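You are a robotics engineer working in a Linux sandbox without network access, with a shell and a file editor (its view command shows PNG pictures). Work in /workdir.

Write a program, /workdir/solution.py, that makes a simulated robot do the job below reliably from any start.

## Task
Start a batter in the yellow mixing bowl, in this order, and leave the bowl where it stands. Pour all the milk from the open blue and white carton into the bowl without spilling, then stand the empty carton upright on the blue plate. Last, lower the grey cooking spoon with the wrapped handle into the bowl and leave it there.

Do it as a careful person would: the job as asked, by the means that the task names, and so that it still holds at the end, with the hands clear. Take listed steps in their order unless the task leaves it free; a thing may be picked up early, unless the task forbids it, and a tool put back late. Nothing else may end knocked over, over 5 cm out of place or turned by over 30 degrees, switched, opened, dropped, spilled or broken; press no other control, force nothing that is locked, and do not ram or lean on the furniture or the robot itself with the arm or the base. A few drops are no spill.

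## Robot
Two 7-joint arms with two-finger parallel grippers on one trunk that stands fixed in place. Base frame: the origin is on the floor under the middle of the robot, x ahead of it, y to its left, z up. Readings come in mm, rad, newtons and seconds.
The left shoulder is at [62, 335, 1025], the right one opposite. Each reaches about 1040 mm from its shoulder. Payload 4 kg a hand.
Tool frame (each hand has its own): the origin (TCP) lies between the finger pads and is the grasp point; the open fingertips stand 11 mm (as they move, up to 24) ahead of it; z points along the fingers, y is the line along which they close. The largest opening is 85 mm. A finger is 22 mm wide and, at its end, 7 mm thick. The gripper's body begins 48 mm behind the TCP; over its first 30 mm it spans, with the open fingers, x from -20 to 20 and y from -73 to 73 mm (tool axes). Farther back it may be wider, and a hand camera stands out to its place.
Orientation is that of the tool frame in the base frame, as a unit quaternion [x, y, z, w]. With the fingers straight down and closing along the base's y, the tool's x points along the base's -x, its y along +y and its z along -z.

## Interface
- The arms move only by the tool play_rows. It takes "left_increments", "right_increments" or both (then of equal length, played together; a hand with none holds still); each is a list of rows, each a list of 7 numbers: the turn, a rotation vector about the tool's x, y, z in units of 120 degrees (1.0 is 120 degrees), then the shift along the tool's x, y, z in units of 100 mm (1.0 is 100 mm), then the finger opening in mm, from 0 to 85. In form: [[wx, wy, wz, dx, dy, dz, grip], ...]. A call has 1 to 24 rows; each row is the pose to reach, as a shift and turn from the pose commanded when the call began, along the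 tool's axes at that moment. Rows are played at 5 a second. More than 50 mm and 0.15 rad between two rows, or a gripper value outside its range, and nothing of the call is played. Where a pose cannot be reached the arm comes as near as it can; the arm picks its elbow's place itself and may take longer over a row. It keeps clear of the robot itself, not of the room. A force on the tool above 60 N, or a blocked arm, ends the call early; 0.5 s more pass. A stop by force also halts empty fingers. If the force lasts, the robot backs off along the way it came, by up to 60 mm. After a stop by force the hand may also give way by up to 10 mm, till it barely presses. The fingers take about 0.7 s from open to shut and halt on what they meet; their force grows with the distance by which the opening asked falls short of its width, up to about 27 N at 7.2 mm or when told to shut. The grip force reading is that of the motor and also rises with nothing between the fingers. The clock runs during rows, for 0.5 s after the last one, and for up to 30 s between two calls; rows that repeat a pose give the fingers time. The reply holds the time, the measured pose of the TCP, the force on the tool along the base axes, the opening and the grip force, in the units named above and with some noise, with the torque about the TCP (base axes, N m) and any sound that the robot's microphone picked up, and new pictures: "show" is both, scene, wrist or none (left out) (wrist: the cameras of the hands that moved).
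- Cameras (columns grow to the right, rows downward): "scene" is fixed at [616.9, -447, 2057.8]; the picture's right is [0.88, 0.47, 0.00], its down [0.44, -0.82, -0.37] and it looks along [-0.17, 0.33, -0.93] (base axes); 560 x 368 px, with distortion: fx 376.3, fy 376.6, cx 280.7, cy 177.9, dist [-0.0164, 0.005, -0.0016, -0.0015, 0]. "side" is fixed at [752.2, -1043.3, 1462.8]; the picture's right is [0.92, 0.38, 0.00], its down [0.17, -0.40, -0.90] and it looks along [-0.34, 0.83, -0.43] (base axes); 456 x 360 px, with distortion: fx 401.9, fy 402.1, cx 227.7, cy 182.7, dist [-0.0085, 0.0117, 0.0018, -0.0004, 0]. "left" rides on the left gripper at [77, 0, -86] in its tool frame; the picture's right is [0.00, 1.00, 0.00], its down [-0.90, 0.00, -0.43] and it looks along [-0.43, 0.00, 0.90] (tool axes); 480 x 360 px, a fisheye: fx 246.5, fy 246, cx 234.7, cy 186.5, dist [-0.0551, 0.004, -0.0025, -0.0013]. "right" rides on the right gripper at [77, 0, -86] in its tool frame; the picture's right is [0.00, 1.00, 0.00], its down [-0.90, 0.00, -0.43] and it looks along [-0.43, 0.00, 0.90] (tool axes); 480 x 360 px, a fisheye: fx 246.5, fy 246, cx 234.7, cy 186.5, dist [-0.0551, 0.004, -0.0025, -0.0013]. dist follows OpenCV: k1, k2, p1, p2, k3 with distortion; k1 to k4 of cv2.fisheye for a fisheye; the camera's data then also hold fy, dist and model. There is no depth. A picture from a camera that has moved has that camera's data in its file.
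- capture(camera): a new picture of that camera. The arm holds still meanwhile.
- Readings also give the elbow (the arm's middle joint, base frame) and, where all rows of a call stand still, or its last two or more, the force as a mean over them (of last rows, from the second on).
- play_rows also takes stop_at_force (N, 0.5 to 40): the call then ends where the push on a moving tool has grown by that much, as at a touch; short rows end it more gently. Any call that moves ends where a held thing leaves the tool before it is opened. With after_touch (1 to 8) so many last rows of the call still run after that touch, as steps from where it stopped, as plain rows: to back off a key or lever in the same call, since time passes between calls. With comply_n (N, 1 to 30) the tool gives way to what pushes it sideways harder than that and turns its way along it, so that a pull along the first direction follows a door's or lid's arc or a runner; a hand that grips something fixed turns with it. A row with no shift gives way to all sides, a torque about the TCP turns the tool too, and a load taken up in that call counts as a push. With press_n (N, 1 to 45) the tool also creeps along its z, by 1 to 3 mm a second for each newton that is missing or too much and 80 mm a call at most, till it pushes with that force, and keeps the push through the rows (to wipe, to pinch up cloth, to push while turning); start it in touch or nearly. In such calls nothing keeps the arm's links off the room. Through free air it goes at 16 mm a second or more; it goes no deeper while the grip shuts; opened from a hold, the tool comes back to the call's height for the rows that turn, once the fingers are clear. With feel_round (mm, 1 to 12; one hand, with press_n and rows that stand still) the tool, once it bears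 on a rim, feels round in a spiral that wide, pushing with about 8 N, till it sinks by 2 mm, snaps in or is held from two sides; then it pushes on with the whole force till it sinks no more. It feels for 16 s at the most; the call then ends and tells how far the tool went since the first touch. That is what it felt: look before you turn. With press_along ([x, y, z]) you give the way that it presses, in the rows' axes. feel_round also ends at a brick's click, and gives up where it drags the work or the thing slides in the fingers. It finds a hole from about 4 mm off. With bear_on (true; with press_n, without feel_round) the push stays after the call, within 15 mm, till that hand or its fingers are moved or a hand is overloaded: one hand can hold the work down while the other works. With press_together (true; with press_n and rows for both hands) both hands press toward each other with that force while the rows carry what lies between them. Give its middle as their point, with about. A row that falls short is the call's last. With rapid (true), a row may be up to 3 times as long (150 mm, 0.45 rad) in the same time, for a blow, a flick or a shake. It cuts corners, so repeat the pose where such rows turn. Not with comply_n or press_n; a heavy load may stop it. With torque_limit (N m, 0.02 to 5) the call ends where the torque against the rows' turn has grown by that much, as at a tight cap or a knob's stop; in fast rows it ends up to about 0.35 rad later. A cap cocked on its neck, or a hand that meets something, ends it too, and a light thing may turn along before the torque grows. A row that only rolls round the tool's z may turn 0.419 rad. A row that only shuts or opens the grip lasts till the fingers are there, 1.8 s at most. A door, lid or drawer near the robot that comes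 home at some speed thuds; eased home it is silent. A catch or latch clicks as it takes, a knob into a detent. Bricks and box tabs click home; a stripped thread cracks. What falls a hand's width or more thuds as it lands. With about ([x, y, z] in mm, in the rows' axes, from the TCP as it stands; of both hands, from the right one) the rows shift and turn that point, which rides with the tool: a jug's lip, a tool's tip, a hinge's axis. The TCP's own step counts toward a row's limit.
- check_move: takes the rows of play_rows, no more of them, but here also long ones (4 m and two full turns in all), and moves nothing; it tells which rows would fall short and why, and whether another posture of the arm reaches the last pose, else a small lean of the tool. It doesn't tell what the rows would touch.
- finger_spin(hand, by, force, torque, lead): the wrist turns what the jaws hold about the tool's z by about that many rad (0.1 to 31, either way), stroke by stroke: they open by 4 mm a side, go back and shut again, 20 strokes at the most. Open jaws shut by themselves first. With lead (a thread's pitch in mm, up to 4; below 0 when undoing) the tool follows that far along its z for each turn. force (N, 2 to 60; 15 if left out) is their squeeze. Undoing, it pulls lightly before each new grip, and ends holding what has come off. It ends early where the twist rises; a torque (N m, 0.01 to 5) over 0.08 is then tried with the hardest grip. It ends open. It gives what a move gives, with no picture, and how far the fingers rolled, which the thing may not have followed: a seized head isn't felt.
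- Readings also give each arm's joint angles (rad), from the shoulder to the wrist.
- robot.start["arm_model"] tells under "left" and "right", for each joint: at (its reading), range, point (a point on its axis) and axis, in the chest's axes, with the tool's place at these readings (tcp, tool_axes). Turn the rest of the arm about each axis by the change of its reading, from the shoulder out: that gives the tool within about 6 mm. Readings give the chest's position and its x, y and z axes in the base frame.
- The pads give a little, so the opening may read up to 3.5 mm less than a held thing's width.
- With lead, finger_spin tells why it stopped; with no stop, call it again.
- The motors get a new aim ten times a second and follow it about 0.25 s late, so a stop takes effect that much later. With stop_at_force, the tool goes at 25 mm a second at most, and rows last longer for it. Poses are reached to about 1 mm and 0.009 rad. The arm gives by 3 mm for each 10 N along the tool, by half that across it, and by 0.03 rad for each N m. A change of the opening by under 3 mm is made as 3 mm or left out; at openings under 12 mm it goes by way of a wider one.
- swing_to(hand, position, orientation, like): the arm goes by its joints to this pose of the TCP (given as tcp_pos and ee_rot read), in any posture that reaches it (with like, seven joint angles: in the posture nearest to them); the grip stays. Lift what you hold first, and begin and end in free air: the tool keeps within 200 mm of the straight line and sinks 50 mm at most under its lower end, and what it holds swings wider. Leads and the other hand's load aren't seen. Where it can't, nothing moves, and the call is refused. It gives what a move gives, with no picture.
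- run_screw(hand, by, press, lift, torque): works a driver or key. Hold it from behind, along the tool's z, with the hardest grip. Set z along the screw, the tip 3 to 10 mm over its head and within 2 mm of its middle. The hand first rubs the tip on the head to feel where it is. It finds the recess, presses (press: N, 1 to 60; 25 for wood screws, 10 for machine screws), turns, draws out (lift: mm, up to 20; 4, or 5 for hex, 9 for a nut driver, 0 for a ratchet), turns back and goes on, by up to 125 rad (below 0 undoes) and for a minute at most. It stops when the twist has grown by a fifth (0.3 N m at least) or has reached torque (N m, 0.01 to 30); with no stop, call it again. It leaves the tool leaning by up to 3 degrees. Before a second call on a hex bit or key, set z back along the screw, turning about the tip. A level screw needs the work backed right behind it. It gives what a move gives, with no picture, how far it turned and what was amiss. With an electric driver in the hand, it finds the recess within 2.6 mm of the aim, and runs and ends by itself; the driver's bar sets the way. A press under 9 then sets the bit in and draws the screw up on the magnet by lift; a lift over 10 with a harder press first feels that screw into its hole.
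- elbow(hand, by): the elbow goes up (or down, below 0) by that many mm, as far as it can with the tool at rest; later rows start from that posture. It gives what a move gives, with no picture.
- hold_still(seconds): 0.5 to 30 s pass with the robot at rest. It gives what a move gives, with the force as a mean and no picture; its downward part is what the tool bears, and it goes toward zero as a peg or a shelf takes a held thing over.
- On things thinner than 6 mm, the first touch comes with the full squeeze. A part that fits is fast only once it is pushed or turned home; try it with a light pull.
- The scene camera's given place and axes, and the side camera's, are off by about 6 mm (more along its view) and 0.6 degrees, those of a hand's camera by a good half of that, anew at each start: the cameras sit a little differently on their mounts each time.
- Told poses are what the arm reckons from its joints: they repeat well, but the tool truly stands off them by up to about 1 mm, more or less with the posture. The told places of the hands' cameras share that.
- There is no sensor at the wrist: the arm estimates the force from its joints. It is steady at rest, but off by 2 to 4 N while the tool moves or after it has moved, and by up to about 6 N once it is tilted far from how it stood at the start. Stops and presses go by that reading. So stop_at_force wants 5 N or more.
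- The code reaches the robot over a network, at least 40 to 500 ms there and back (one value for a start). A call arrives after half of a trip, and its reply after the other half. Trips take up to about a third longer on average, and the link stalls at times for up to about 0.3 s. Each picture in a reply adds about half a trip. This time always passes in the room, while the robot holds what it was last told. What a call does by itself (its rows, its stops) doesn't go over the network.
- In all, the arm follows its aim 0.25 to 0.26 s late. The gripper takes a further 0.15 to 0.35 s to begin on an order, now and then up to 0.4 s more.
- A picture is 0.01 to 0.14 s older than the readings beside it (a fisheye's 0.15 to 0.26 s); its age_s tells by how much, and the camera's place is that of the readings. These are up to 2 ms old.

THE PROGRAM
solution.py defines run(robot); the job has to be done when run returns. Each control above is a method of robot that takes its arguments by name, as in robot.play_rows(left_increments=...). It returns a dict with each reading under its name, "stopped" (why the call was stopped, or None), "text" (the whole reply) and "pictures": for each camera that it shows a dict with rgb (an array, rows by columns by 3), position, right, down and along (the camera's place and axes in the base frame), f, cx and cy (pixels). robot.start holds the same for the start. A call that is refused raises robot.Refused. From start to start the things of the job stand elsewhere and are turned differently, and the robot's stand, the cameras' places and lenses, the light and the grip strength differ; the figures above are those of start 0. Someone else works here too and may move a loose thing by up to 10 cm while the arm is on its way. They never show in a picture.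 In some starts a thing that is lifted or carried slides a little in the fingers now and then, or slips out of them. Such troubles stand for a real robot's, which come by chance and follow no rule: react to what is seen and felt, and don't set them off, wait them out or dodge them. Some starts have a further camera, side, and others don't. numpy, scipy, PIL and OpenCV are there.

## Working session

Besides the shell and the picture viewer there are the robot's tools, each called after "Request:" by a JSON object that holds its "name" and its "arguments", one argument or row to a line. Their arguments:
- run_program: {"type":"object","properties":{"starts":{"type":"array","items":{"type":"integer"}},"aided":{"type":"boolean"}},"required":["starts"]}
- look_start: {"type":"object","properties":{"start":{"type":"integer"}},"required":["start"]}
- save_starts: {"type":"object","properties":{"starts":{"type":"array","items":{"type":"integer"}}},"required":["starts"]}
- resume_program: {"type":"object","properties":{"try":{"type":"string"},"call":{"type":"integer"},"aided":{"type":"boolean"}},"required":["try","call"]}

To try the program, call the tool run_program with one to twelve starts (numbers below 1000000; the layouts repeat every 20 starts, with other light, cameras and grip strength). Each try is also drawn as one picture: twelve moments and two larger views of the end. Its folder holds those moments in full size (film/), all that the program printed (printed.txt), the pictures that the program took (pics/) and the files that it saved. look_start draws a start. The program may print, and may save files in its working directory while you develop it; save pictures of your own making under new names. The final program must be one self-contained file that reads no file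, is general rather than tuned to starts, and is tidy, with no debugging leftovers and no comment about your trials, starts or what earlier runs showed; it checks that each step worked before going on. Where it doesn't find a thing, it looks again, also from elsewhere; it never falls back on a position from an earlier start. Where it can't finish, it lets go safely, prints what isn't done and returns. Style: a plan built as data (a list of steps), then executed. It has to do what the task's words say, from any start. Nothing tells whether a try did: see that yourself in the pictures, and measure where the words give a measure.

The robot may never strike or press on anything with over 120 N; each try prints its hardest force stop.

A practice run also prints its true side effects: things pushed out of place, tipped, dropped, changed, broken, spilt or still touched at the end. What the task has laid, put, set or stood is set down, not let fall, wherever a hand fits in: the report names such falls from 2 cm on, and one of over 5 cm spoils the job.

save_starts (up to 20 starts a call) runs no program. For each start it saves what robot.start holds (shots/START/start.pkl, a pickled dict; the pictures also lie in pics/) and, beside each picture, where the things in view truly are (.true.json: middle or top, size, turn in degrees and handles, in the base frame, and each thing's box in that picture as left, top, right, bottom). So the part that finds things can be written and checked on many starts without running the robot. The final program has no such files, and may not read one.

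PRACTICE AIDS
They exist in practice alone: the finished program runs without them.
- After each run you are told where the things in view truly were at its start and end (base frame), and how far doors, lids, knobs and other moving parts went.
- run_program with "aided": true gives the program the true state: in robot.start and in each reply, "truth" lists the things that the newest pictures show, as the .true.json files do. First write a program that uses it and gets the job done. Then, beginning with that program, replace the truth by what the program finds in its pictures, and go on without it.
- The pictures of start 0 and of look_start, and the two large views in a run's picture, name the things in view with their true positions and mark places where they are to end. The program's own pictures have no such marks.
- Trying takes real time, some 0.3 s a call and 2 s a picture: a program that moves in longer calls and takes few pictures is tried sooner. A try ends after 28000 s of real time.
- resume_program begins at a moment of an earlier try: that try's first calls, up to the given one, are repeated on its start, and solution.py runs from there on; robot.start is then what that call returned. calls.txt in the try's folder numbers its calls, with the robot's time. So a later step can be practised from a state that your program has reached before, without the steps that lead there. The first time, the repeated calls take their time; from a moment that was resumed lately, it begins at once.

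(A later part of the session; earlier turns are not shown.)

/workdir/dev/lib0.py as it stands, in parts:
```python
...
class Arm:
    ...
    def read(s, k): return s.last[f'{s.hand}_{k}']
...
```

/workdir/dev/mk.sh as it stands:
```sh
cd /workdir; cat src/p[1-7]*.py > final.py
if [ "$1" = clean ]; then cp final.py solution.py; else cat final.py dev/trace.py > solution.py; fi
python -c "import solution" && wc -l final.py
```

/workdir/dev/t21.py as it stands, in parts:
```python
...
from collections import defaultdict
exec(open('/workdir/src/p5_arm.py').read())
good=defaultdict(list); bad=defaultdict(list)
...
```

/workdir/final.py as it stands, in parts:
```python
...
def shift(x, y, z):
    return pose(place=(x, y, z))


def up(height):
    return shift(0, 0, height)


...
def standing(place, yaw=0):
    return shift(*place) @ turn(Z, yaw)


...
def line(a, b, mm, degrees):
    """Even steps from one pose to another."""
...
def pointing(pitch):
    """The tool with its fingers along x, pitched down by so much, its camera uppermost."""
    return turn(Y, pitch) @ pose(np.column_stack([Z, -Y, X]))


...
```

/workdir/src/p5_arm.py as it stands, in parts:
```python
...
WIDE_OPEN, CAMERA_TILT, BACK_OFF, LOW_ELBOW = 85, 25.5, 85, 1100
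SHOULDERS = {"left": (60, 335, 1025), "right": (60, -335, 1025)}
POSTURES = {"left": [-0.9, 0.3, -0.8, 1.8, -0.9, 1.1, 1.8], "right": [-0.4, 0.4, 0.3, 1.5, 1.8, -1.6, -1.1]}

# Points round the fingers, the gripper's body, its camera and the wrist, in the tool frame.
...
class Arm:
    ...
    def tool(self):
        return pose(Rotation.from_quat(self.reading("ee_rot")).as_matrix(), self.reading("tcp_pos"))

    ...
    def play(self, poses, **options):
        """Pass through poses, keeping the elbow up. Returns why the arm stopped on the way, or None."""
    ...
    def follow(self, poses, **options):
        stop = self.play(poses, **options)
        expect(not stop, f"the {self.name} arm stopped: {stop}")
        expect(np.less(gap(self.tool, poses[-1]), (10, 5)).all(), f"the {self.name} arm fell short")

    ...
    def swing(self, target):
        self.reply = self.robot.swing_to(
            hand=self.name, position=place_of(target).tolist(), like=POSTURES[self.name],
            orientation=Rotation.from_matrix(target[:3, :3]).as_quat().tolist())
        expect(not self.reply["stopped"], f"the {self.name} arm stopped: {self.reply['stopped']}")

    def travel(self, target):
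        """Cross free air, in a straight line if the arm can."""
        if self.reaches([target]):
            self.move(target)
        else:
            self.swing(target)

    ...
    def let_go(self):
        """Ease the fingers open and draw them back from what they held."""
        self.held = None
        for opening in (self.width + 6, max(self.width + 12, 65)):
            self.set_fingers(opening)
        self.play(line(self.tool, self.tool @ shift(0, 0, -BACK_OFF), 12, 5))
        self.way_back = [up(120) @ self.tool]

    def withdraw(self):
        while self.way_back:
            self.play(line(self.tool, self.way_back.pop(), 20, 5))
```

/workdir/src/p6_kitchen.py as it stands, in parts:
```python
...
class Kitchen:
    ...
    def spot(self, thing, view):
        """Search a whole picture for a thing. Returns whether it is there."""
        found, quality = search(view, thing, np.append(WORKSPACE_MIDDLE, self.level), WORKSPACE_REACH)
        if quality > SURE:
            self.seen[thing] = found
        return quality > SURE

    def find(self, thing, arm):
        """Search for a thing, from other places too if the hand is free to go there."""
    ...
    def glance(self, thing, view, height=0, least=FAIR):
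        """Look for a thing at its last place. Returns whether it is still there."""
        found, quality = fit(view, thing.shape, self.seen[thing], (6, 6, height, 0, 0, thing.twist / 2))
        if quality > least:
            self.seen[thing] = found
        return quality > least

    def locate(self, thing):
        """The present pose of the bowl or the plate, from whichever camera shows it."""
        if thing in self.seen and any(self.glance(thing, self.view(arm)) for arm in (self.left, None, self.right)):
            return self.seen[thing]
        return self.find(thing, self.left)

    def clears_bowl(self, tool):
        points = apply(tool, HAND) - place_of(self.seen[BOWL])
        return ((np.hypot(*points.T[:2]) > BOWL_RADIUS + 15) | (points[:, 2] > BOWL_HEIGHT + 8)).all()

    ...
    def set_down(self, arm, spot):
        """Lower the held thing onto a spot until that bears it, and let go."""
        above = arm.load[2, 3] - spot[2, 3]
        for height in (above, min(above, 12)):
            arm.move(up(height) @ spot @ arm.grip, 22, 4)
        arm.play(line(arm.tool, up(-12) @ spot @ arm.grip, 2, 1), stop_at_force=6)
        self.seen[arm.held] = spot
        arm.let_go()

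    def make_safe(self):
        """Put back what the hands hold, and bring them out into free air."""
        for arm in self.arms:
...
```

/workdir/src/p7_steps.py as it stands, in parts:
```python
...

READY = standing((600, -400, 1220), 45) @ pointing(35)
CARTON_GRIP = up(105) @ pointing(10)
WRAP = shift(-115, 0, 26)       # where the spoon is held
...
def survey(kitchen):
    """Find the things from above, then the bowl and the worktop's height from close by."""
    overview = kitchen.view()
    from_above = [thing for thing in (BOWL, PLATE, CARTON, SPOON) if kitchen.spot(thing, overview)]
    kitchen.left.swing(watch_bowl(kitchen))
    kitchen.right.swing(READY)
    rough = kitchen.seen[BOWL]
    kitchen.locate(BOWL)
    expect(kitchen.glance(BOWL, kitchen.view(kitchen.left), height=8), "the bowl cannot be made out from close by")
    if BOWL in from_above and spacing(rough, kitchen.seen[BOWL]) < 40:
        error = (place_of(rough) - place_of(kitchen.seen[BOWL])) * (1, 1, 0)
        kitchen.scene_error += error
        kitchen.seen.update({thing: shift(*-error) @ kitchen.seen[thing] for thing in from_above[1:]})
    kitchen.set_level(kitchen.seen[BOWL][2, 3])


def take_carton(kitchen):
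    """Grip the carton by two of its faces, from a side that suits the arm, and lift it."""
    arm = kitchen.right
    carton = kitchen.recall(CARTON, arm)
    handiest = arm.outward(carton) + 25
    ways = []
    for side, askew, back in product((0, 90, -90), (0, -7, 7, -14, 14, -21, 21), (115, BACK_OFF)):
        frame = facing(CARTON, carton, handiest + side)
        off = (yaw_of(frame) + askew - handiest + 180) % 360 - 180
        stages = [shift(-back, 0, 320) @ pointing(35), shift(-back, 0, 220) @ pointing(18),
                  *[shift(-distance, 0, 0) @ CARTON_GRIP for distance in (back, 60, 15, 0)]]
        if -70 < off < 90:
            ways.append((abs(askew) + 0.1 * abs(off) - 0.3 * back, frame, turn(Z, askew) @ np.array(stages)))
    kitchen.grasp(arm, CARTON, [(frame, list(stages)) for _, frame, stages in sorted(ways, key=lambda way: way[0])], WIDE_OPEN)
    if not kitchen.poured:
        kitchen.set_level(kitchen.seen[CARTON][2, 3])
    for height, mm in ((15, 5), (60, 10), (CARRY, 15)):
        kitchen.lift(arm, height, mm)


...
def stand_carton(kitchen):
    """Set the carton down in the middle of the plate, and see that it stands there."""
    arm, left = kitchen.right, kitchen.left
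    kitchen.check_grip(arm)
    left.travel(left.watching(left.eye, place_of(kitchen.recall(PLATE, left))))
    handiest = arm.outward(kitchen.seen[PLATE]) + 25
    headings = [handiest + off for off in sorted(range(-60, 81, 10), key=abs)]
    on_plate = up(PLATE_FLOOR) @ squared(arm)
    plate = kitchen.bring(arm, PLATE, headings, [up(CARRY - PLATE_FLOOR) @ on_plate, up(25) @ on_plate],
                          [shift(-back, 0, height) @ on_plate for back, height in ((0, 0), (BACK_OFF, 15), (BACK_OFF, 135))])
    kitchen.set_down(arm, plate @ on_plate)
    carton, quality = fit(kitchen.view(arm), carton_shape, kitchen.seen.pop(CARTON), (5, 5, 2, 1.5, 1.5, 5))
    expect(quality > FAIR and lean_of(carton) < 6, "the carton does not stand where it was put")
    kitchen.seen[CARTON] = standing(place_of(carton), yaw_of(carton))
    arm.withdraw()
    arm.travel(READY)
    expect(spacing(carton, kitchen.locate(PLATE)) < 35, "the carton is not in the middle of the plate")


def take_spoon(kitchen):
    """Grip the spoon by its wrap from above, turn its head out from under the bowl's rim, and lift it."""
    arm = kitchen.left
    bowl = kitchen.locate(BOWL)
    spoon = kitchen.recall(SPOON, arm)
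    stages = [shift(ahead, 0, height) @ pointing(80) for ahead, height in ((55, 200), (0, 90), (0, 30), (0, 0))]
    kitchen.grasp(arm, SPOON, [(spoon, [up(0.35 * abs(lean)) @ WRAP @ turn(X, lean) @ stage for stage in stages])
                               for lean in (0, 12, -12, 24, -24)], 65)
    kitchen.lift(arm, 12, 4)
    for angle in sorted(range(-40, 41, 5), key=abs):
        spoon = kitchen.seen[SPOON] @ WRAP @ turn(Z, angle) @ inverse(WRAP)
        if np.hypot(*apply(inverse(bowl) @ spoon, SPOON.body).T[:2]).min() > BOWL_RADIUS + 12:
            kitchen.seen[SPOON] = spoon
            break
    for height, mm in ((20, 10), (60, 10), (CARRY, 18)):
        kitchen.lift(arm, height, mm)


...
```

```bash
cd /workdir/runs; for s in 2 3 8 11 13 14 15 16 17 18 19; do echo $s elbowcalls $(grep -c ' elbow ' 016_start$s/trace.txt) minel $(grep -o 'el \[[^]]*\]' 016_start$s/trace.txt | tr -d '[]' | awk '{print $4}' | sort -n | head -3) floor $(grep -o 'floor [0-9.]*' 016_start$s/trace.txt | cut -d' ' -f2) $(grep -o 'level [0-9.]*' 016_start$s/trace.txt | tail -1); done; grep 'pour_milk.* r \[' 016_start8/trace.txt | cut -c1-150
```

```text
2 elbowcalls 0 minel 1205 1217 1232 floor 28.4 71.4 level 850.0
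3 elbowcalls 0 minel 1213 1214 1218 floor 25.7 74.7 level 850.1
8 elbowcalls 9 minel 923 964 965 floor 28.2 71.7 level 849.3
11 elbowcalls 0 minel 1194 1216 1232 floor 35.8 87.5 level 850.2
13 elbowcalls 0 minel 1233 1233 1235 floor 32.6 31.3 69.9 level 851.5
14 elbowcalls 0 minel 1224 1224 1224 floor 31.1 73.9 level 848.5
15 elbowcalls 0 minel 1275 1276 1276 floor 29.8 80.5 level 850.0
16 elbowcalls 0 minel 1206 1206 1206 floor 23.3 75.0 level 849.9
17 elbowcalls 0 minel 1227 1227 1227 floor 25.4 64.8 level 850.1
18 elbowcalls 0 minel 1220 1220 1220 floor 31.6 76.9 level 850.4
19 elbowcalls 1 minel 1058 1201 1201 floor 28.9 70.1 level 850.1
  59.4 pour_milk/bring play_ r [ 666 -131 1109] w73.1 F[-0.6, -4.5, -5.9]  el [ 294 -584 1266] [-0.8  1.  -1.4  2.   2.9  0.5 -2. ] 
  61.5 pour_milk/bring play_ r [ 615    1 1111] w73.1 F[0.2, -4.8, -5.4]  el [ 359 -558 1214] [-0.6  1.1 -1.5  1.8  2.6  0.  -1.5] 
  64.8 pour_milk/bring play_ r [ 660  -18 1095] w72.8 F[-0.5, -3.9, -5.7]  el [ 375 -566 1175] [-0.6  1.2 -1.5  1.8  2.7  0.1 -0.9] 
  67.5 pour_milk play_ r [ 673  -26 1053] w73.1 F[0.1, -4.6, -7.1]  el [ 394 -578 1090] [-0.6  1.4 -1.6  1.8  2.7  0.2 -0.4] 
  69.3 pour_milk elbow r [ 673  -26 1053] w73.1 F[-0.5, -4.3, -6.0]  el [ 390 -574 1117] [-0.6  1.4 -1.5  1.8  3.   0.2 -0.7] 
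  72.5 pour_milk play_ r [ 676  -27 1060] w73.1 F[0.5, -5.3, -6.9]  el [ 397 -578 1069] [-0.6  1.5 -1.6  1.8  2.9  0.3 -0.1] 
  73.9 pour_milk elbow r [ 676  -27 1060] w73.1 F[0.9, -4.9, -6.4]  el [ 395 -578 1086] [-0.6  1.4 -1.6  1.8  3.   0.3 -0.3] 
  77.0 pour_milk play_ r [ 672  -26 1061] w72.8 F[1.2, -4.8, -6.7]  el [ 401 -577 1027] [-0.6  1.6 -1.7  1.9  2.9  0.3  0.3] 
  78.4 pour_milk elbow r [ 672  -26 1060] w72.8 F[0.9, -4.5, -3.4]  el [ 399 -578 1047] [-0.6  1.5 -1.6  1.9  3.   0.3  0.1] 
  80.5 pour_milk play_ r [ 663  -21 1064] w73.1 F[0.8, -4.6, -4.3]  el [ 403 -575 1018] [-0.6  1.6 -1.7  1.9  3.   0.4  0.4] 
  81.6 pour_milk elbow r [ 663  -21 1064] w73.1 F[0.5, -5.8, -3.0]  el [ 402 -575 1025] [-0.6  1.6 -1.6  1.9  3.   0.4  0.3] 
  84.7 pour_milk play_ r [ 620   -1 1077] w73.1 F[1.1, -4.7, -3.3]  el [ 407 -560  964] [-0.6  1.7 -1.8  2.   3.   0.4  1. ] 
  85.9 pour_milk elbow r [ 620   -1 1077] w73.1 F[1.7, -5.1, -3.6]  el [ 407 -562  972] [-0.6  1.7 -1.7  2.   3.   0.4  0.9] 
  88.2 pour_milk play_ r [ 559   27 1102] w73.1 F[1.3, -7.0, -2.9]  el [ 418 -543  965] [-0.5  1.7 -1.8  2.1  3.1  0.5  1.4] 
  90.4 pour_milk/wait hold_ r [ 559   27 1102] w73.7 F[1.3, -7.0, -2.9]  el [ 418 -544  965] [-0.5  1.7 -1.8  2.1  3.1  0.5  1.4] 
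  92.6 pour_milk/wait hold_ r [ 559   27 1102] w73.7 F[1.3, -6.9, -2.9]  el [ 418 -544  965] [-0.5  1.7 -1.8  2.1  3.1  0.5  1.4] 
  93.6 pour_milk elbow r [ 559   27 1102] w73.7 F[1.4, -7.0, -2.9]  el [ 418 -543  965] [-0.5  1.7 -1.8  2.1  3.1  0.5  1.4] 
  96.8 pour_milk play_ r [ 663  -21 1066] w73.1 F[1.0, -4.9, -1.5]  el [ 406 -547  923] [-0.5  1.8 -1.9  1.9  2.5  0.5  1.1] 
  99.4 pour_milk elbow r [ 663  -21 1066] w73.1 F[0.5, -4.6, -2.1]  el [ 402 -576 1027] [-0.6  1.6 -1.6  1.9  3.   0.3  0.3] 
 102.8 pour_milk play_ r [ 664  -22 1071] w73.1 F[0.6, -4.9, -2.4]  el [ 398 -577 1070] [-0.6  1.5 -1.7  1.8  2.1  0.3  0. ] 
 106.1 pour_milk elbow r [ 664  -22 1071] w73.1 F[0.2, -3.7, -1.3]  el [ 381 -570 1155] [-0.6  1.3 -1.5  1.8  3.   0.1 -1. ] 
 107.2 pour_milk play_ r [ 660  -19 1096] w73.1 F[0.3, -3.4, -1.5]  el [ 371 -564 1184] [-0.6  1.2 -1.5  1.8  2.9  0.1 -1.1] 
 109.6 pour_milk play_ r [ 615    1 1110] w73.1 F[1.6, -3.6, -1.7]  el [ 356 -556 1221] [-0.6  1.1 -1.5  1.8  2.5  0.  -1.4] 
```

```bash
cd /workdir/runs; grep ' r \[\|no reach' 016_start8/trace.txt | head -16 | cut -c1-190; echo; grep ' r \[' 016_start19/trace.txt | sed 's/F\[[^]]*\]//' | cut -c1-140 | head -40; for s in 2 3 11 13 14 15 16 17 18; do echo $s $(grep ' r \[' 016_start$s/trace.txt | grep -m1 set_fingers | grep -o 'el .*') $(grep ' r \[' 016_start$s/trace.txt | grep -m1 'pour_milk/wait' | grep -o 'el .*'); done
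```

```text
  22.7 survey/swing swing r [ 600 -400 1220] w85.3 F[-1.5, -1.5, -1.6]  el [ 188 -371 1424] [-0.3  0.3  0.5  1.4  2.  -1.5 -1.5] 
  27.2 take_carton/grasp play_ r [ 637 -347 1172] w85.3 F[-1.3, -2.1, -2.5]  el [ 105 -185 1418] [ 1.4  0.4  1.7  1.8  2.3 -0.5 -2.5] 
  32.6 take_carton/grasp play_ r [ 641 -341 1064] w85.3 F[-2.9, -3.7, -1.5]  el [ 182 -296 1426] [ 0.3  0.3  0.2  2.3  2.8  0.7 -3. ] 
  38.2 take_carton/grasp play_ r [ 644 -343  952] w85.3 F[-3.5, -4.2, -2.6]  el [ 363 -328 1317] [ 0.   0.8 -0.1  2.4  2.9  1.5 -3.1] 
  41.5 take_carton/grasp play_ r [ 699 -352  954] w85.3 F[-2.6, -5.2, -3.9]  el [ 367 -384 1308] [-0.2  0.8 -0.3  2.2  2.9  1.3 -2.9] 
  44.2 take_carton/grasp play_ r [ 740 -359  954] w85.3 F[-3.0, -3.3, -2.9]  el [ 372 -420 1293] [-0.3  0.9 -0.5  2.1  2.9  1.3 -2.7] 
  45.8 take_carton/grasp play_ r [ 753 -361  955] w85.3 F[-1.7, -4.4, -2.8]  el [ 371 -424 1292] [-0.3  0.9 -0.5  2.   2.9  1.2 -2.7] 
  47.8 take_carton/grasp/set_fingers play_ r [ 753 -361  955] w73.1 F[-1.5, -3.2, -1.3]  el [ 371 -426 1292] [-0.3  0.9 -0.5  2.   2.9  1.2 -2.7] 
  49.6 take_carton/lift play_ r [ 753 -362  969] w73.1 F[-1.5, -3.7, -6.9]  el [ 360 -426 1304] [-0.3  0.9 -0.5  2.   2.9  1.2 -2.7] 
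  51.7 take_carton/lift play_ r [ 754 -361 1016] w73.1 F[-2.8, -4.9, -7.7]  el [ 327 -420 1338] [-0.3  0.7 -0.5  2.   2.8  1.1 -2.7] 
  54.2 take_carton/lift play_ r [ 752 -361 1109] w73.1 F[-3.2, -4.6, -7.7]  el [ 253 -402 1392] [-0.3  0.5 -0.5  2.   2.7  0.8 -2.6] 
  59.4 pour_milk/bring play_ r [ 666 -131 1109] w73.1 F[-0.6, -4.5, -5.9]  el [ 294 -584 1266] [-0.8  1.  -1.4  2.   2.9  0.5 -2. ] 
  61.5 pour_milk/bring play_ r [ 615    1 1111] w73.1 F[0.2, -4.8, -5.4]  el [ 359 -558 1214] [-0.6  1.1 -1.5  1.8  2.6  0.  -1.5] 
  64.8 pour_milk/bring play_ r [ 660  -18 1095] w72.8 F[-0.5, -3.9, -5.7]  el [ 375 -566 1175] [-0.6  1.2 -1.5  1.8  2.7  0.1 -0.9] 
  67.5 pour_milk play_ r [ 673  -26 1053] w73.1 F[0.1, -4.6, -7.1]  el [ 394 -578 1090] [-0.6  1.4 -1.6  1.8  2.7  0.2 -0.4] 
  69.3 pour_milk elbow r [ 673  -26 1053] w73.1 F[-0.5, -4.3, -6.0]  el [ 390 -574 1117] [-0.6  1.4 -1.5  1.8  3.   0.2 -0.7] 

  16.9 survey/swing swing r [ 600 -400 1220] w85.3   el [ 190 -366 1423] [-0.2  0.3  0.6  1.4  2.  -1.5 -1.5] 
  21.3 take_carton/grasp play_ r [ 612 -412 1170] w85.3   el [ 177  -90 1350] [ 1.2  0.7  2.   1.9  1.8 -0.8 -2.2] 
  26.3 take_carton/grasp play_ r [ 615 -415 1065] w85.3   el [ 263  -33 1244] [ 1.   1.   1.8  2.4  0.8 -1.  -1.5] 
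  31.6 take_carton/grasp play_ r [ 618 -414  952] w85.3   el [ 337  -15 1058] [ 0.9  1.5  1.5  2.5  0.1 -1.3 -1.5] 
  33.8 take_carton/grasp elbow r [ 618 -414  951] w85.3   el [ 349  -83 1206] [ 0.7  1.1  1.1  2.5 -0.1 -1.3 -0.9] 
  36.7 take_carton/grasp play_ r [ 672 -431  954] w85.3   el [ 360 -102 1212] [ 0.7  1.1  1.1  2.3 -0.  -1.2 -0.9] 
  39.1 take_carton/grasp play_ r [ 712 -443  955] w85.3   el [ 365 -101 1203] [ 0.7  1.1  1.1  2.2 -0.1 -1.  -0.9] 
  40.4 take_carton/grasp play_ r [ 724 -448  955] w85.3   el [ 375 -116 1205] [ 0.6  1.1  1.1  2.1 -0.  -1.  -0.9] 
  42.4 take_carton/grasp/set_fingers play_ r [ 724 -448  955] w73.2   el [ 374 -116 1205] [ 0.6  1.1  1.1  2.1 -0.  -1.  -0.9] 
  44.0 take_carton/lift play_ r [ 723 -447  970] w73.2   el [ 366 -119 1222] [ 0.6  1.1  1.1  2.1  0.  -1.  -0.9] 
  45.8 take_carton/lift play_ r [ 724 -448 1015] w73.2   el [ 342 -121 1257] [ 0.7  1.   1.1  2.1  0.1 -0.9 -0.9] 
  48.0 take_carton/lift play_ r [ 724 -448 1111] w73.2   el [ 274 -146 1337] [ 0.7  0.7  1.2  2.1  0.3 -0.7 -0.9] 
  52.3 pour_milk/bring play_ r [ 660 -218 1110] w73.2   el [ 237 -209 1387] [ 0.6  0.5  1.   2.2  0.9 -1.3 -0.8] 
  54.7 pour_milk/bring play_ r [ 612  -48 1110] w73.2   el [ 274 -197 1362] [ 0.6  0.6  0.9  1.9  1.2 -1.6 -0.9] 
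  57.7 pour_milk/bring play_ r [ 658  -67 1095] w73.2   el [ 309 -179 1329] [ 0.6  0.8  0.9  1.9  1.  -1.6 -0.3] 
  59.8 pour_milk play_ r [ 671  -75 1054] w73.2   el [ 338 -155 1288] [ 0.6  0.9  0.9  1.9  0.9 -1.7  0.1] 
  62.8 pour_milk play_ r [ 675  -76 1061] w73.2   el [ 344 -144 1274] [ 0.6  0.9  1.   1.9  0.8 -1.8  0.4] 
  65.8 pour_milk play_ r [ 670  -75 1060] w73.2   el [ 347 -135 1264] [ 0.6  1.   1.   1.9  0.7 -1.8  0.7] 
  68.3 pour_milk play_ r [ 661  -70 1065] w73.2   el [ 346 -146 1273] [ 0.6  0.9  0.9  2.   0.7 -1.8  0.9] 
  71.4 pour_milk play_ r [ 618  -50 1078] w73.2   el [ 336 -180 1305] [ 0.5  0.8  0.7  2.1  0.8 -1.8  1.7] 
  73.6 pour_milk play_ r [ 556  -21 1103] w73.2   el [ 310 -198 1336] [ 0.5  0.7  0.6  2.2  0.8 -1.8  2.3] 
  75.7 pour_milk/wait hold_ r [ 556  -21 1103] w73.2   el [ 311 -197 1336] [ 0.5  0.7  0.6  2.2  0.8 -1.8  2.3] 
  77.7 pour_milk/wait hold_ r [ 556  -21 1103] w73.2   el [ 311 -197 1336] [ 0.5  0.7  0.6  2.2  0.8 -1.8  2.3] 
  80.8 pour_milk play_ r [ 661  -70 1065] w73.2   el [ 343 -257 1328] [ 0.3  0.8  0.4  1.9  0.9 -1.5  1.2] 
  83.8 pour_milk play_ r [ 662  -70 1072] w73.2   el [ 310 -292 1361] [ 0.2  0.6  0.3  1.9  1.2 -1.3  0. ] 
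  84.7 pour_milk play_ r [ 657  -69 1095] w73.2   el [ 294 -298 1373] [ 0.2  0.6  0.2  1.8  1.2 -1.2 -0.1] 
  87.6 pour_milk play_ r [ 612  -47 1110] w73.2   el [ 265 -308 1391] [ 0.1  0.5  0.2  1.9  1.3 -1.2 -0.8] 
  93.2 stand_carton/bring play_ r [ 835 -160 1109] w73.2   el [ 353 -317 1326] [ 0.1  0.8  0.3  1.4  1.2 -1.  -1. ] 
  95.1 stand_carton/bring play_ r [ 946 -217 1111] w73.2   el [ 400 -319 1273] [ 0.1  0.9  0.3  1.   1.2 -0.8 -1.2] 
  97.3 stand_carton/bring play_ r [ 947 -218  987] w73.2   el [ 436 -323 1213] [ 0.   1.1  0.3  1.1  1.  -0.9 -0.9] 
  98.5 stand_carton/set_down play_ r [ 945 -217  987] w73.2   el [ 434 -322 1217] [ 0.   1.1  0.3  1.1  1.  -0.9 -0.9] 
  99.3 stand_carton/set_down play_ r [ 945 -217  974] w73.2   el [ 438 -323 1209] [ 0.   1.1  0.3  1.1  1.  -0.9 -0.9] 
 102.1 stand_carton/set_down play_ r [ 945 -217  961] w73.2  STOP stopped in row 11 (right hand): the force on the tool change el [ 442 -324
 103.8 stand_carton/set_down/let_go/set_fingers play_ r [ 944 -217  961] w79.9   el [ 442 -325 1201] [ 0.   1.1  0.3  1.1  1.  -0.9 -0.9] 
 105.0 stand_carton/set_down/let_go/set_fingers play_ r [ 944 -217  961] w84.8   el [ 442 -325 1201] [ 0.   1.1  0.3  1.1  1.  -0.9 -0.9] 
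 107.2 stand_carton/set_down/let_go play_ r [ 873 -262  976] w84.8   el [ 413 -349 1254] [-0.   1.   0.3  1.4  0.9 -1.  -0.7] 
 109.5 stand_carton/withdraw play_ r [ 874 -262 1096] w84.8   el [ 365 -343 1315] [-0.   0.8  0.3  1.3  1.1 -0.9 -1. ] 
 112.1 stand_carton/travel play_ r [ 599 -399 1220] w84.8   el [ 187 -367 1424] [-0.2  0.3  0.5  1.4  2.  -1.5 -1.5] 
2 el [ 292 -608 1239] [-0.9 1. 0. 1.4 1.9 -1.7 -0.7] el [ 320 -360 1354] [-0.1 0.7 -0.1 2.2 1.1 -1.5 2.5]
3 el [ 426 -414 1214] [-0.2 1.1 0.1 1.2 1.4 -1.3 -0.9] el [ 315 -234 1346] [ 0.4 0.7 0.4 2.2 0.9 -1.7 2.4]
11 el [ 231 -653 1233] [-1.1 1.1 -0.3 1.4 2.2 -1.6 -0.7] el [ 323 -364 1351] [-0.1 0.7 -0.3 2.1 1. -1.4 2.6]
13 el [ 392 -375 1279] [-0.1 0.9 0.4 1.8 0.6 -1.1 -0.5] el [ 322 -264 1347] [ 0.3 0.7 0.4 2.2 1. -1.8 2.4]
14 el [ 338 -522 1276] [-0.6 0.9 0.3 1.7 1.4 -1.6 -0.5] el [ 319 -284 1353] [ 0.2 0.7 0.3 2.2 1.1 -1.7 2.4]
15 el [ 325 -478 1317] [-0.5 0.8 0.3 2.4 1.2 -1.6 -0.1] el [ 326 -271 1346] [ 0.2 0.7 0.4 2.2 1. -1.8 2.4]
16 el [ 365 -392 1308] [-0.2 0.8 0.3 2.1 1. -1.4 -0.3] el [ 311 -286 1360] [ 0.2 0.6 0.3 2.3 1.1 -1.8 2.5]
17 el [ 338 -524 1274] [-0.6 0.9 0.1 1.7 1.8 -1.6 -0.5] el [ 304 -208 1345] [ 0.5 0.7 0.3 2.1 0.8 -1.6 2.4]
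18 el [ 364 -505 1256] [-0.5 1. 0.1 1.5 1.8 -1.6 -0.6] el [ 317 -266 1352] [ 0.3 0.7 0.2 2.2 0.9 -1.7 2.5]
```

```bash
cd /workdir; cat > dev/ed.py <<'E'
def sub(f,a,b):
    f='/workdir/src/'+f if '/' not in f else f
    s=open(f).read(); assert s.count(a)==1,(f,s.count(a),a); open(f,'w').write(s.replace(a,b))
def between(f,a,b,new):
    f='/workdir/src/'+f if '/' not in f else f
    s=open(f).read(); i=s.index(a); j=s.index(b,i) if b else len(s); open(f,'w').write(s[:i]+new+s[j:])
E
cd dev; python - <<'E'
from ed import *
f='p5_arm.py'
sub(f,'''POSTURES = {"left": [-0.9, 0.3, -0.8, 1.8, -0.9, 1.1, 1.8], "right": [-0.4, 0.4, 0.3, 1.5, 1.8, -1.6, -1.1]}
''','''POSTURES = {"left": [-0.9, 0.3, -0.8, 1.8, -0.9, 1.1, 1.8], "right": [-0.3, 0.4, 0.3, 1.6, 1.3, -1.4, -0.9]}
HOMES = {"left": standing((480, 250, 1220), -70) @ pointing(35), "right": standing((600, -400, 1220), 45) @ pointing(20)}
''')
sub(f,'''        stop = self.play(poses, **options)
''','''        stop = self.play(line(self.tool, poses[0], 45, 8) + poses[1:], **options)
''')
sub(f,'''            self.play(line(self.tool, self.way_back.pop(), 20, 5))
''','''            self.play(line(self.tool, self.way_back.pop(), 20, 5))

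    def go_home(self):
        """Rise over everything, and take up the usual place and posture."""
        self.opening = WIDE_OPEN
        self.play(line(self.tool, up(HOMES[self.name][2, 3] - self.tool[2, 3]) @ self.tool, 30, 5))
        self.swing(HOMES[self.name])
''')
f='p6_kitchen.py'
between(f,'    def locate(','    def clears_bowl','''    def locate(self, thing):
        """The present pose of the bowl or the plate, from whichever camera shows it."""
        for arm in (self.left, None, self.right):
            view = self.view(arm)
            if (thing in self.seen and self.glance(thing, view)) or self.spot(thing, view):
                return self.seen[thing]
        return self.find(thing, self.left)

''')
sub(f,'''                arm.let_go()
            arm.withdraw()
''','''                arm.let_go()
            arm.withdraw()
            arm.go_home()
''')
f='p7_steps.py'
sub(f,'READY = standing((600, -400, 1220), 45) @ pointing(35)\n','')
sub(f,'kitchen.right.swing(READY)','kitchen.right.swing(HOMES["right"])')
sub(f,'arm.travel(READY)','arm.go_home()')
sub(f,'''[shift(-back, 0, 320) @ pointing(35), shift(-back, 0, 220) @ pointing(18),
''','''[shift(-back, 0, 260) @ pointing(15),
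''')
E
bash mk.sh
```

```text
978 final.py
```

Request:
{"name": "run_program", "arguments": {
  "starts": [8,19,24,25,33,36,20,21,22,23,26,27],
  "aided": true
}}

```text
start 8: the program ran to its end; ended at 178 s after 116 calls; force stops 0; side effects: none; picture: runs/017_start8/film.png
truly, at the start (base frame, mm): blue milk carton middle [753.0, -359.0, 948.0], turned -98.0 degrees; yellow mixing bowl middle [538.0, 39.0, 906.0], turned 90.0 degrees; side plate middle [874.0, 54.0, 860.0], turned -149.0 degrees; grey cooking spoon middle [588.0, 308.0, 868.0], turned -112.0 degrees
truly, at the end (base frame, mm): blue milk carton middle [874.0, 54.0, 955.0], turned -39.0 degrees; yellow mixing bowl middle [538.0, 36.0, 906.0], turned 90.0 degrees; side plate middle [874.0, 54.0, 860.0], turned -149.0 degrees; grey cooking spoon middle [539.0, 103.0, 937.0], turned -89.0 degrees; carton cap middle [500.0, -170.0, 857.0], turned 90.0 degrees
truly, parts that move: middle shallow island drawer slides from 0 (shut) to 430 (open) mm: 0 at the start, 0 to 0 on the way, 0 at the end; left shallow island drawer slides from 0 (shut) to 430 (open) mm: 0 at the start, 0 to 0 on the way, 0 at the end
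The milk and the spoon are in the bowl, and the carton stands on the plate.

start 19: the program ran to its end; ended at 165 s after 116 calls; force stops 0; side effects: none; picture: runs/017_start19/film.png
truly, at the start (base frame, mm): blue milk carton middle [724.0, -447.0, 948.0], turned 73.0 degrees; yellow mixing bowl middle [538.0, -11.0, 906.0], turned 90.0 degrees; side plate middle [946.0, -218.0, 860.0], turned 11.0 degrees; grey cooking spoon middle [588.0, 258.0, 868.0], turned -112.0 degrees
truly, at the end (base frame, mm): blue milk carton middle [947.0, -214.0, 955.0], turned 124.0 degrees; yellow mixing bowl middle [538.0, -14.0, 906.0], turned 90.0 degrees; side plate middle [946.0, -218.0, 860.0], turned 11.0 degrees; grey cooking spoon middle [539.0, 53.0, 937.0], turned -89.0 degrees; carton cap middle [500.0, -220.0, 857.0], turned 90.0 degrees
truly, parts that move: middle shallow island drawer slides from 0 (shut) to 430 (open) mm: 0 at the start, 0 to 0 on the way, 0 at the end; left shallow island drawer slides from 0 (shut) to 430 (open) mm: 0 at the start, 0 to 0 on the way, 0 at the end
The milk and the spoon are in the bowl, and the carton stands on the plate.

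start 24: the program ran to its end; ended at 261 s after 184 calls; force stops 0; side effects: none; picture: runs/017_start24/film.png
truly, at the start (base frame, mm): blue milk carton middle [592.0, -442.0, 948.0], turned 16.0 degrees; yellow mixing bowl middle [588.0, -61.0, 906.0], turned 90.0 degrees; side plate middle [954.0, -80.0, 860.0], turned 106.0 degrees; grey cooking spoon middle [638.0, 208.0, 868.0], turned -112.0 degrees; carton cap middle [550.0, -270.0, 857.0], turned 90.0 degrees
truly, at the end (base frame, mm): blue milk carton middle [951.0, -82.0, 955.0], turned 40.0 degrees; yellow mixing bowl middle [588.0, -65.0, 906.0], turned 90.0 degrees; side plate middle [954.0, -80.0, 860.0], turned 106.0 degrees; grey cooking spoon middle [588.0, 1.0, 937.0], turned -89.0 degrees; carton cap middle [550.0, -270.0, 857.0], turned 90.0 degrees
truly, parts that move: middle shallow island drawer slides from 0 (shut) to 430 (open) mm: 0 at the start, 0 to 0 on the way, 0 at the end; left shallow island drawer slides from 0 (shut) to 430 (open) mm: 0 at the start, 0 to 0 on the way, 0 at the end
Trying to take the spoon: the spoon slipped out of the fingers.
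Trying to take the spoon: the spoon is not where it was.
Trying to take the spoon: the spoon slid in the fingers.
The milk and the spoon are in the bowl, and the carton stands on the plate.

start 25: the program ran to its end; ended at 186 s after 117 calls; force stops 0; side effects: none; picture: runs/017_start25/film.png
truly, at the start (base frame, mm): blue milk carton middle [578.0, -424.0, 948.0], turned -100.0 degrees; yellow mixing bowl middle [538.0, -11.0, 906.0], turned 90.0 degrees; side plate middle [886.0, -217.0, 860.0], turned -164.0 degrees; grey cooking spoon middle [588.0, 258.0, 868.0], turned -112.0 degrees
truly, at the end (base frame, mm): blue milk carton middle [886.0, -208.0, 955.0], turned -146.0 degrees; yellow mixing bowl middle [538.0, -12.0, 906.0], turned 90.0 degrees; side plate middle [886.0, -217.0, 860.0], turned -164.0 degrees; grey cooking spoon middle [539.0, 56.0, 938.0], turned -89.0 degrees; carton cap middle [500.0, -220.0, 857.0], turned 90.0 degrees
truly, parts that move: middle shallow island drawer slides from 0 (shut) to 430 (open) mm: 0 at the start, 0 to 0 on the way, 0 at the end; left shallow island drawer slides from 0 (shut) to 430 (open) mm: 0 at the start, 0 to 0 on the way, 0 at the end
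The milk and the spoon are in the bowl, and the carton stands on the plate.

start 33: the program ran to its end; ended at 183 s after 115 calls; force stops 0; side effects: none; picture: runs/017_start33/film.png
truly, at the start (base frame, mm): blue milk carton middle [808.0, -428.0, 948.0], turned 10.0 degrees; yellow mixing bowl middle [538.0, -61.0, 906.0], turned 90.0 degrees; side plate middle [826.0, -90.0, 860.0], turned -152.0 degrees; grey cooking spoon middle [588.0, 208.0, 868.0], turned -112.0 degrees; carton cap middle [500.0, -270.0, 857.0], turned 90.0 degrees
truly, at the end (base frame, mm): blue milk carton middle [825.0, -86.0, 955.0], turned 53.0 degrees; yellow mixing bowl middle [538.0, -65.0, 906.0], turned 89.0 degrees; side plate middle [826.0, -90.0, 860.0], turned -153.0 degrees; grey cooking spoon middle [538.0, 3.0, 937.0], turned -89.0 degrees; carton cap middle [500.0, -270.0, 857.0], turned 90.0 degrees
truly, parts that move: middle shallow island drawer slides from 0 (shut) to 430 (open) mm: 0 at the start, 0 to 0 on the way, 0 at the end; left shallow island drawer slides from 0 (shut) to 430 (open) mm: 0 at the start, 0 to 0 on the way, 0 at the end
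The milk and the spoon are in the bowl, and the carton stands on the plate.

start 36: the program ran to its end; ended at 180 s after 115 calls; force stops 0; side effects: none; picture: runs/017_start36/film.png
truly, at the start (base frame, mm): blue milk carton middle [681.0, -305.0, 948.0], turned -59.0 degrees; yellow mixing bowl middle [488.0, -61.0, 906.0], turned 90.0 degrees; side plate middle [889.0, -64.0, 860.0], turned -97.0 degrees; grey cooking spoon middle [538.0, 208.0, 868.0], turned -112.0 degrees
truly, at the end (base frame, mm): blue milk carton middle [890.0, -61.0, 955.0], turned -47.0 degrees; yellow mixing bowl middle [488.0, -63.0, 906.0], turned 90.0 degrees; side plate middle [889.0, -64.0, 860.0], turned -97.0 degrees; grey cooking spoon middle [489.0, 3.0, 935.0], turned -91.0 degrees; carton cap middle [450.0, -270.0, 857.0], turned 90.0 degrees
truly, parts that move: middle shallow island drawer slides from 0 (shut) to 430 (open) mm: 0 at the start, 0 to 0 on the way, 0 at the end; left shallow island drawer slides from 0 (shut) to 430 (open) mm: 0 at the start, 0 to 0 on the way, 0 at the end
The milk and the spoon are in the bowl, and the carton stands on the plate.

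start 20: the program ran to its end; ended at 156 s after 120 calls; force stops 0; side effects: none; picture: runs/017_start20/film.png
truly, at the start (base frame, mm): blue milk carton middle [528.0, -424.0, 948.0], turned -93.0 degrees; yellow mixing bowl middle [488.0, -11.0, 906.0], turned 90.0 degrees; side plate middle [747.0, -198.0, 860.0], turned -2.0 degrees; grey cooking spoon middle [538.0, 258.0, 868.0], turned -112.0 degrees; carton cap middle [450.0, -220.0, 857.0], turned 90.0 degrees
truly, at the end (base frame, mm): blue milk carton middle [743.0, -195.0, 955.0], turned -135.0 degrees; yellow mixing bowl middle [488.0, -15.0, 906.0], turned 90.0 degrees; side plate middle [747.0, -198.0, 860.0], turned -2.0 degrees; grey cooking spoon middle [490.0, 52.0, 937.0], turned -89.0 degrees; carton cap middle [450.0, -220.0, 857.0], turned 90.0 degrees
truly, parts that move: middle shallow island drawer slides from 0 (shut) to 430 (open) mm: 0 at the start, 0 to 0 on the way, 0 at the end; left shallow island drawer slides from 0 (shut) to 430 (open) mm: 0 at the start, 0 to 0 on the way, 0 at the end
The milk and the spoon are in the bowl, and the carton stands on the plate.

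start 21: the program ran to its end; ended at 169 s after 117 calls; force stops 0; side effects: none; picture: runs/017_start21/film.png
truly, at the start (base frame, mm): blue milk carton middle [664.0, -371.0, 948.0], turned 166.0 degrees; yellow mixing bowl middle [538.0, -61.0, 906.0], turned 90.0 degrees; side plate middle [923.0, -152.0, 860.0], turned -112.0 degrees; grey cooking spoon middle [588.0, 208.0, 868.0], turned -112.0 degrees
truly, at the end (base frame, mm): blue milk carton middle [922.0, -148.0, 955.0], turned 127.0 degrees; yellow mixing bowl middle [538.0, -64.0, 906.0], turned 90.0 degrees; side plate middle [923.0, -152.0, 860.0], turned -112.0 degrees; grey cooking spoon middle [538.0, 3.0, 937.0], turned -90.0 degrees; carton cap middle [500.0, -270.0, 857.0], turned 90.0 degrees
truly, parts that move: middle shallow island drawer slides from 0 (shut) to 430 (open) mm: 0 at the start, 0 to 0 on the way, 0 at the end; left shallow island drawer slides from 0 (shut) to 430 (open) mm: 0 at the start, 0 to 0 on the way, 0 at the end
The milk and the spoon are in the bowl, and the carton stands on the plate.

start 22: the program ran to its end; ended at 170 s after 122 calls; force stops 0; side effects: none; picture: runs/017_start22/film.png
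truly, at the start (base frame, mm): blue milk carton middle [590.0, -504.0, 948.0], turned -120.0 degrees; yellow mixing bowl middle [538.0, -61.0, 906.0], turned 90.0 degrees; side plate middle [895.0, -421.0, 860.0], turned 35.0 degrees; grey cooking spoon middle [588.0, 208.0, 868.0], turned -112.0 degrees; carton cap middle [500.0, -270.0, 857.0], turned 90.0 degrees
truly, at the end (base frame, mm): blue milk carton middle [896.0, -407.0, 955.0], turned -159.0 degrees; yellow mixing bowl middle [538.0, -63.0, 906.0], turned 90.0 degrees; side plate middle [895.0, -421.0, 860.0], turned 35.0 degrees; grey cooking spoon middle [537.0, 2.0, 935.0], turned -91.0 degrees; carton cap middle [500.0, -270.0, 857.0], turned 90.0 degrees
truly, parts that move: middle shallow island drawer slides from 0 (shut) to 430 (open) mm: 0 at the start, 0 to 0 on the way, 0 at the end; left shallow island drawer slides from 0 (shut) to 430 (open) mm: 0 at the start, 0 to 0 on the way, 0 at the end
The milk and the spoon are in the bowl, and the carton stands on the plate.

start 23: the program ran to its end; ended at 219 s after 133 calls; force stops 0; side effects: cooking spoon was dropped, not set down; grey cooking spoon was let fall 5 cm into its place; picture: runs/017_start23/film.png
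truly, at the start (base frame, mm): blue milk carton middle [830.0, -247.0, 948.0], turned -36.0 degrees; yellow mixing bowl middle [538.0, -11.0, 906.0], turned 90.0 degrees; side plate middle [847.0, 8.0, 860.0], turned -39.0 degrees; grey cooking spoon middle [588.0, 258.0, 868.0], turned -112.0 degrees; carton cap middle [500.0, -220.0, 857.0], turned 90.0 degrees
truly, at the end (base frame, mm): blue milk carton middle [850.0, 13.0, 955.0], turned -32.0 degrees; yellow mixing bowl middle [538.0, -11.0, 906.0], turned 90.0 degrees; side plate middle [847.0, 8.0, 860.0], turned -40.0 degrees; grey cooking spoon middle [514.0, 316.0, 873.0], turned -129.0 degrees; carton cap middle [500.0, -220.0, 857.0], turned 90.0 degrees
truly, parts that move: middle shallow island drawer slides from 0 (shut) to 430 (open) mm: 0 at the start, 0 to 0 on the way, 0 at the end; left shallow island drawer slides from 0 (shut) to 430 (open) mm: 0 at the start, 0 to 0 on the way, 0 at the end
Trying to take the spoon: the spoon slipped out of the fingers.
Trying to take the spoon: the spoon is not where it was.
Trying to take the spoon: the spoon is not where it was.
Trying to take the spoon: the spoon is not where it was.
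Trying to take the spoon: the spoon is not where it was.
Not done: take the spoon; lower the spoon into the bowl.

start 26: the program ran to its end; ended at 154 s after 116 calls; force stops 0; side effects: none; picture: runs/017_start26/film.png
truly, at the start (base frame, mm): blue milk carton middle [446.0, -312.0, 948.0], turned -98.0 degrees; yellow mixing bowl middle [488.0, -11.0, 906.0], turned 90.0 degrees; side plate middle [797.0, -74.0, 860.0], turned 81.0 degrees; grey cooking spoon middle [538.0, 258.0, 868.0], turned -112.0 degrees; carton cap middle [450.0, -220.0, 857.0], turned 90.0 degrees
truly, at the end (base frame, mm): blue milk carton middle [796.0, -75.0, 955.0], turned -134.0 degrees; yellow mixing bowl middle [488.0, -13.0, 906.0], turned 90.0 degrees; side plate middle [797.0, -74.0, 860.0], turned 81.0 degrees; grey cooking spoon middle [487.0, 52.0, 935.0], turned -90.0 degrees; carton cap middle [450.0, -220.0, 857.0], turned 90.0 degrees
truly, parts that move: middle shallow island drawer slides from 0 (shut) to 430 (open) mm: 0 at the start, 0 to 0 on the way, 0 at the end; left shallow island drawer slides from 0 (shut) to 430 (open) mm: 0 at the start, 0 to 0 on the way, 0 at the end
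The milk and the spoon are in the bowl, and the carton stands on the plate.

start 27: the program ran to its end; ended at 167 s after 116 calls; force stops 0; side effects: none; picture: runs/017_start27/film.png
truly, at the start (base frame, mm): blue milk carton middle [574.0, -421.0, 948.0], turned -12.0 degrees; yellow mixing bowl middle [538.0, 39.0, 906.0], turned 90.0 degrees; side plate middle [802.0, -283.0, 860.0], turned 67.0 degrees; grey cooking spoon middle [588.0, 308.0, 868.0], turned -112.0 degrees; carton cap middle [500.0, -170.0, 857.0], turned 90.0 degrees
truly, at the end (base frame, mm): blue milk carton middle [805.0, -285.0, 955.0], turned -62.0 degrees; yellow mixing bowl middle [538.0, 36.0, 906.0], turned 90.0 degrees; side plate middle [802.0, -283.0, 860.0], turned 67.0 degrees; grey cooking spoon middle [537.0, 102.0, 935.0], turned -91.0 degrees; carton cap middle [500.0, -170.0, 857.0], turned 90.0 degrees
truly, parts that move: middle shallow island drawer slides from 0 (shut) to 430 (open) mm: 0 at the start, 0 to 0 on the way, 0 at the end; left shallow island drawer slides from 0 (shut) to 430 (open) mm: 0 at the start, 0 to 0 on the way, 0 at the end
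The milk and the spoon are in the bowl, and the carton stands on the plate.
```

```bash
cd /workdir/runs; f(){ grep -v 'no reach' $1/trace.txt | sed 's/ el \[.*\] *\(\[.heard.*\)\?$/ \1/; s/take_spoon/T/; s/ play_//' | grep -A$2 -m1 'T/grasp/set_fingers' | grep -v 'let_go\|withdraw\|go_home\|locate' | cut -c1-160; }; f 017_start23 45; echo; f 017_start24 52 | grep -v 'grasp l\|glance'
```

```text
 138.0 T/grasp/set_fingers l [631 366 876] w35.5 F[0.5, -1.3, -1.2]  
       #30 T/grasp/check_grip left fit spoon q0.97 [588.8 258.8 867.8] yaw -112 lean 0.1 ERR [ 0.8  0.8 -0.2] true yaw -112.0 tilt 7
 140.3 T/lift l [630 366 888] w35.5 F[1.2, -0.7, -1.3]  
       #31 T/lift/check_grip left fit spoon q0.94 [588.2 259.  879.6] yaw -112 lean 0.3 ERR [ 0.2  1.  -0.4] true yaw -112.0 tilt 7
 142.6 T/lift l [631 366 897] w35.5 F[0.3, -0.5, -1.1]  
       #32 T/lift/check_grip left fit spoon q0.97 [562.9 273.6 888.6] yaw -127 lean 0.3 ERR [-0.1  0.6 -0.4] true yaw -127.0 tilt 8
 145.1 T/lift l [630 366 936] w1.6 F[0.8, -0.7, -1.2] STOP stopped in row 4 (left hand): the held thing left the tool;  
Trying to take the spoon: the spoon slipped out of the fingers.
 164.4 T/grasp l [ 598  322 1076] w85.0 F[1.1, -1.8, -0.7]  
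       #34 T/grasp/glance left fit spoon q0.03 [555.1 273.8 868.2] yaw -125 lean 0.0 ERR [ 41.1 -42.2  -4.8] true yaw -129.0 tilt 109
Trying to take the spoon: the spoon is not where it was.
       #36 T/recall/find/spot left search spoon q0.56 [ 472.9 -187.9  868.2] yaw 150 lean 0.0 ERR [ -41.1 -503.9   -4.8] true yaw -129.0 tilt 109
       #37 T/recall/find/spot scene search spoon q0.85 [510.5 315.9 868.2] yaw -130 lean 0.0 ERR [-3.5 -0.1 -4.8] true yaw -129.0 tilt 109
 179.4 T/grasp l [ 549  362 1077] w85.0 F[0.7, 0.0, -0.7]  
       #38 T/grasp/glance left fit spoon q0.35 [511.2 314.4 868.2] yaw -132 lean 0.0 ERR [-2.8 -1.6 -4.8] true yaw -129.0 tilt 109
Trying to take the spoon: the spoon is not where it was.
       #40 T/recall/find/spot left search spoon q0.55 [ 471.7 -187.4  868.2] yaw 150 lean 0.0 ERR [ -42.3 -503.4   -4.8] true yaw -129.0 tilt 109
       #41 T/recall/find/spot scene search spoon q0.85 [510.7 315.8 868.2] yaw -130 lean 0.0 ERR [-3.3 -0.2 -4.8] true yaw -129.0 tilt 109
 195.4 T/grasp l [ 550  361 1076] w85.0 F[1.0, -0.5, -0.1]  
       #42 T/grasp/glance left fit spoon q0.36 [510.1 313.1 868.2] yaw -132 lean 0.0 ERR [-3.9 -2.9 -4.8] true yaw -129.0 tilt 109
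Trying to take the spoon: the spoon is not where it was.
       #44 T/recall/find/spot left search spoon q0.56 [ 542.6 -213.6  868.2] yaw -180 lean 0.0 ERR [  28.6 -529.6   -4.8] true yaw -129.0 tilt 109

 127.5 T/grasp/set_fingers l [680 314 876] w36.0 F[0.2, 0.7, 0.7]  
       #30 T/grasp/check_grip left fit spoon q0.85 [637.6 207.8 868. ] yaw -112 lean 0.1 ERR [-0.4 -0.2  0. ] true yaw -112.0 tilt 8
 129.2 T/lift l [681 314 889] w36.0 F[0.5, 0.7, -1.0]  
       #31 T/lift/check_grip left fit spoon q0.94 [638.  207.5 880.1] yaw -112 lean 1.1 ERR [-0.  -0.5 -0.9] true yaw -112.0 tilt 8
 131.0 T/lift l [679 316 894] w36.0 F[0.4, 1.7, -1.1]  
       #32 T/lift/check_grip left fit spoon q0.94 [610.4 223.2 887.6] yaw -127 lean 0.1 ERR [-0.6  0.2 -0.4] true yaw -126.0 tilt 9
 132.9 T/lift l [681 314 935] w36.0 F[0.5, 0.7, -1.0]  
       #33 T/lift/check_grip left fit spoon q0.97 [612.4 221.3 928.1] yaw -127 lean 0.1 ERR [-0.6 -0.7  0.1] true yaw -126.0 tilt 8
 135.3 T/lift l [ 680  315 1026] w0.0 F[-0.3, 0.8, -1.0] STOP stopped in row 6 (left hand): the held thing left the tool;  
Trying to take the spoon: the spoon slipped out of the fingers.
Trying to take the spoon: the spoon is not where it was.
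       #37 T/recall/find/spot left search spoon q0.51 [ 511.3 -237.8  867.9] yaw 143 lean 0.0 ERR [-121.7 -456.8   -0.1] true yaw -141.0 tilt 8
       #38 T/recall/find/spot scene search spoon q0.96 [632.4 219.  867.9] yaw -142 lean 0.0 ERR [-0.6 -0.  -0.1] true yaw -141.0 tilt 8
 178.4 T/grasp/set_fingers l [724 291 880] w34.4 F[1.7, 0.8, -0.7]  
       #42 T/grasp/check_grip left fit spoon q0.89 [634.7 216.7 866.3] yaw -141 lean 1.1 ERR [-0.3 -0.3 -1.7] true yaw -142.0 tilt 8
 179.9 T/lift l [724 291 891] w34.4 F[0.4, 0.9, -1.4]  
       #43 T/lift/check_grip left fit spoon q0.91 [634.1 216.5 880.2] yaw -142 lean 0.5 ERR [ 0.1 -0.5 -0.8] true yaw -142.0 tilt 8
 181.0 T/lift l [724 293 900] w34.4 F[0.1, 1.0, -1.1]  
       #44 T/lift/check_grip left fit spoon q0.94 [634.3 218.2 888.3] yaw -142 lean 0.2 ERR [-0.7  0.2 -0.7] true yaw -142.0 tilt 8
 182.8 T/lift l [725 291 940] w34.4 F[0.5, 1.2, -1.1]  
       #45 T/lift/check_grip left fit spoon q0.94 [635.  216.8 927.8] yaw -142 lean 0.1 ERR [-1.  -0.2 -1.2] true yaw -142.0 tilt 8
 185.0 T/lift l [ 724  292 1035] w34.1 F[0.8, 1.3, -0.4]  
       #46 T/lift/check_grip left fit spoon q0.92 [ 635.4  218.5 1016. ] yaw -142 lean 3.2 ERR [ 1.4 -0.5 -3. ] true yaw -142.0 tilt 12
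Trying to take the spoon: the spoon slid in the fingers.
 186.0 make_safe/set_down l [ 725  292 1033] w34.1 F[0.6, 1.2, 0.0]  
 188.3 make_safe/set_down l [724 291 893] w34.1 F[0.2, 1.1, -0.2]  
 190.9 make_safe/set_down l [724 291 881] w34.1 F[-0.5, 1.0, 0.1] STOP stopped in row 10 (left hand): the force on the tool changed 
```

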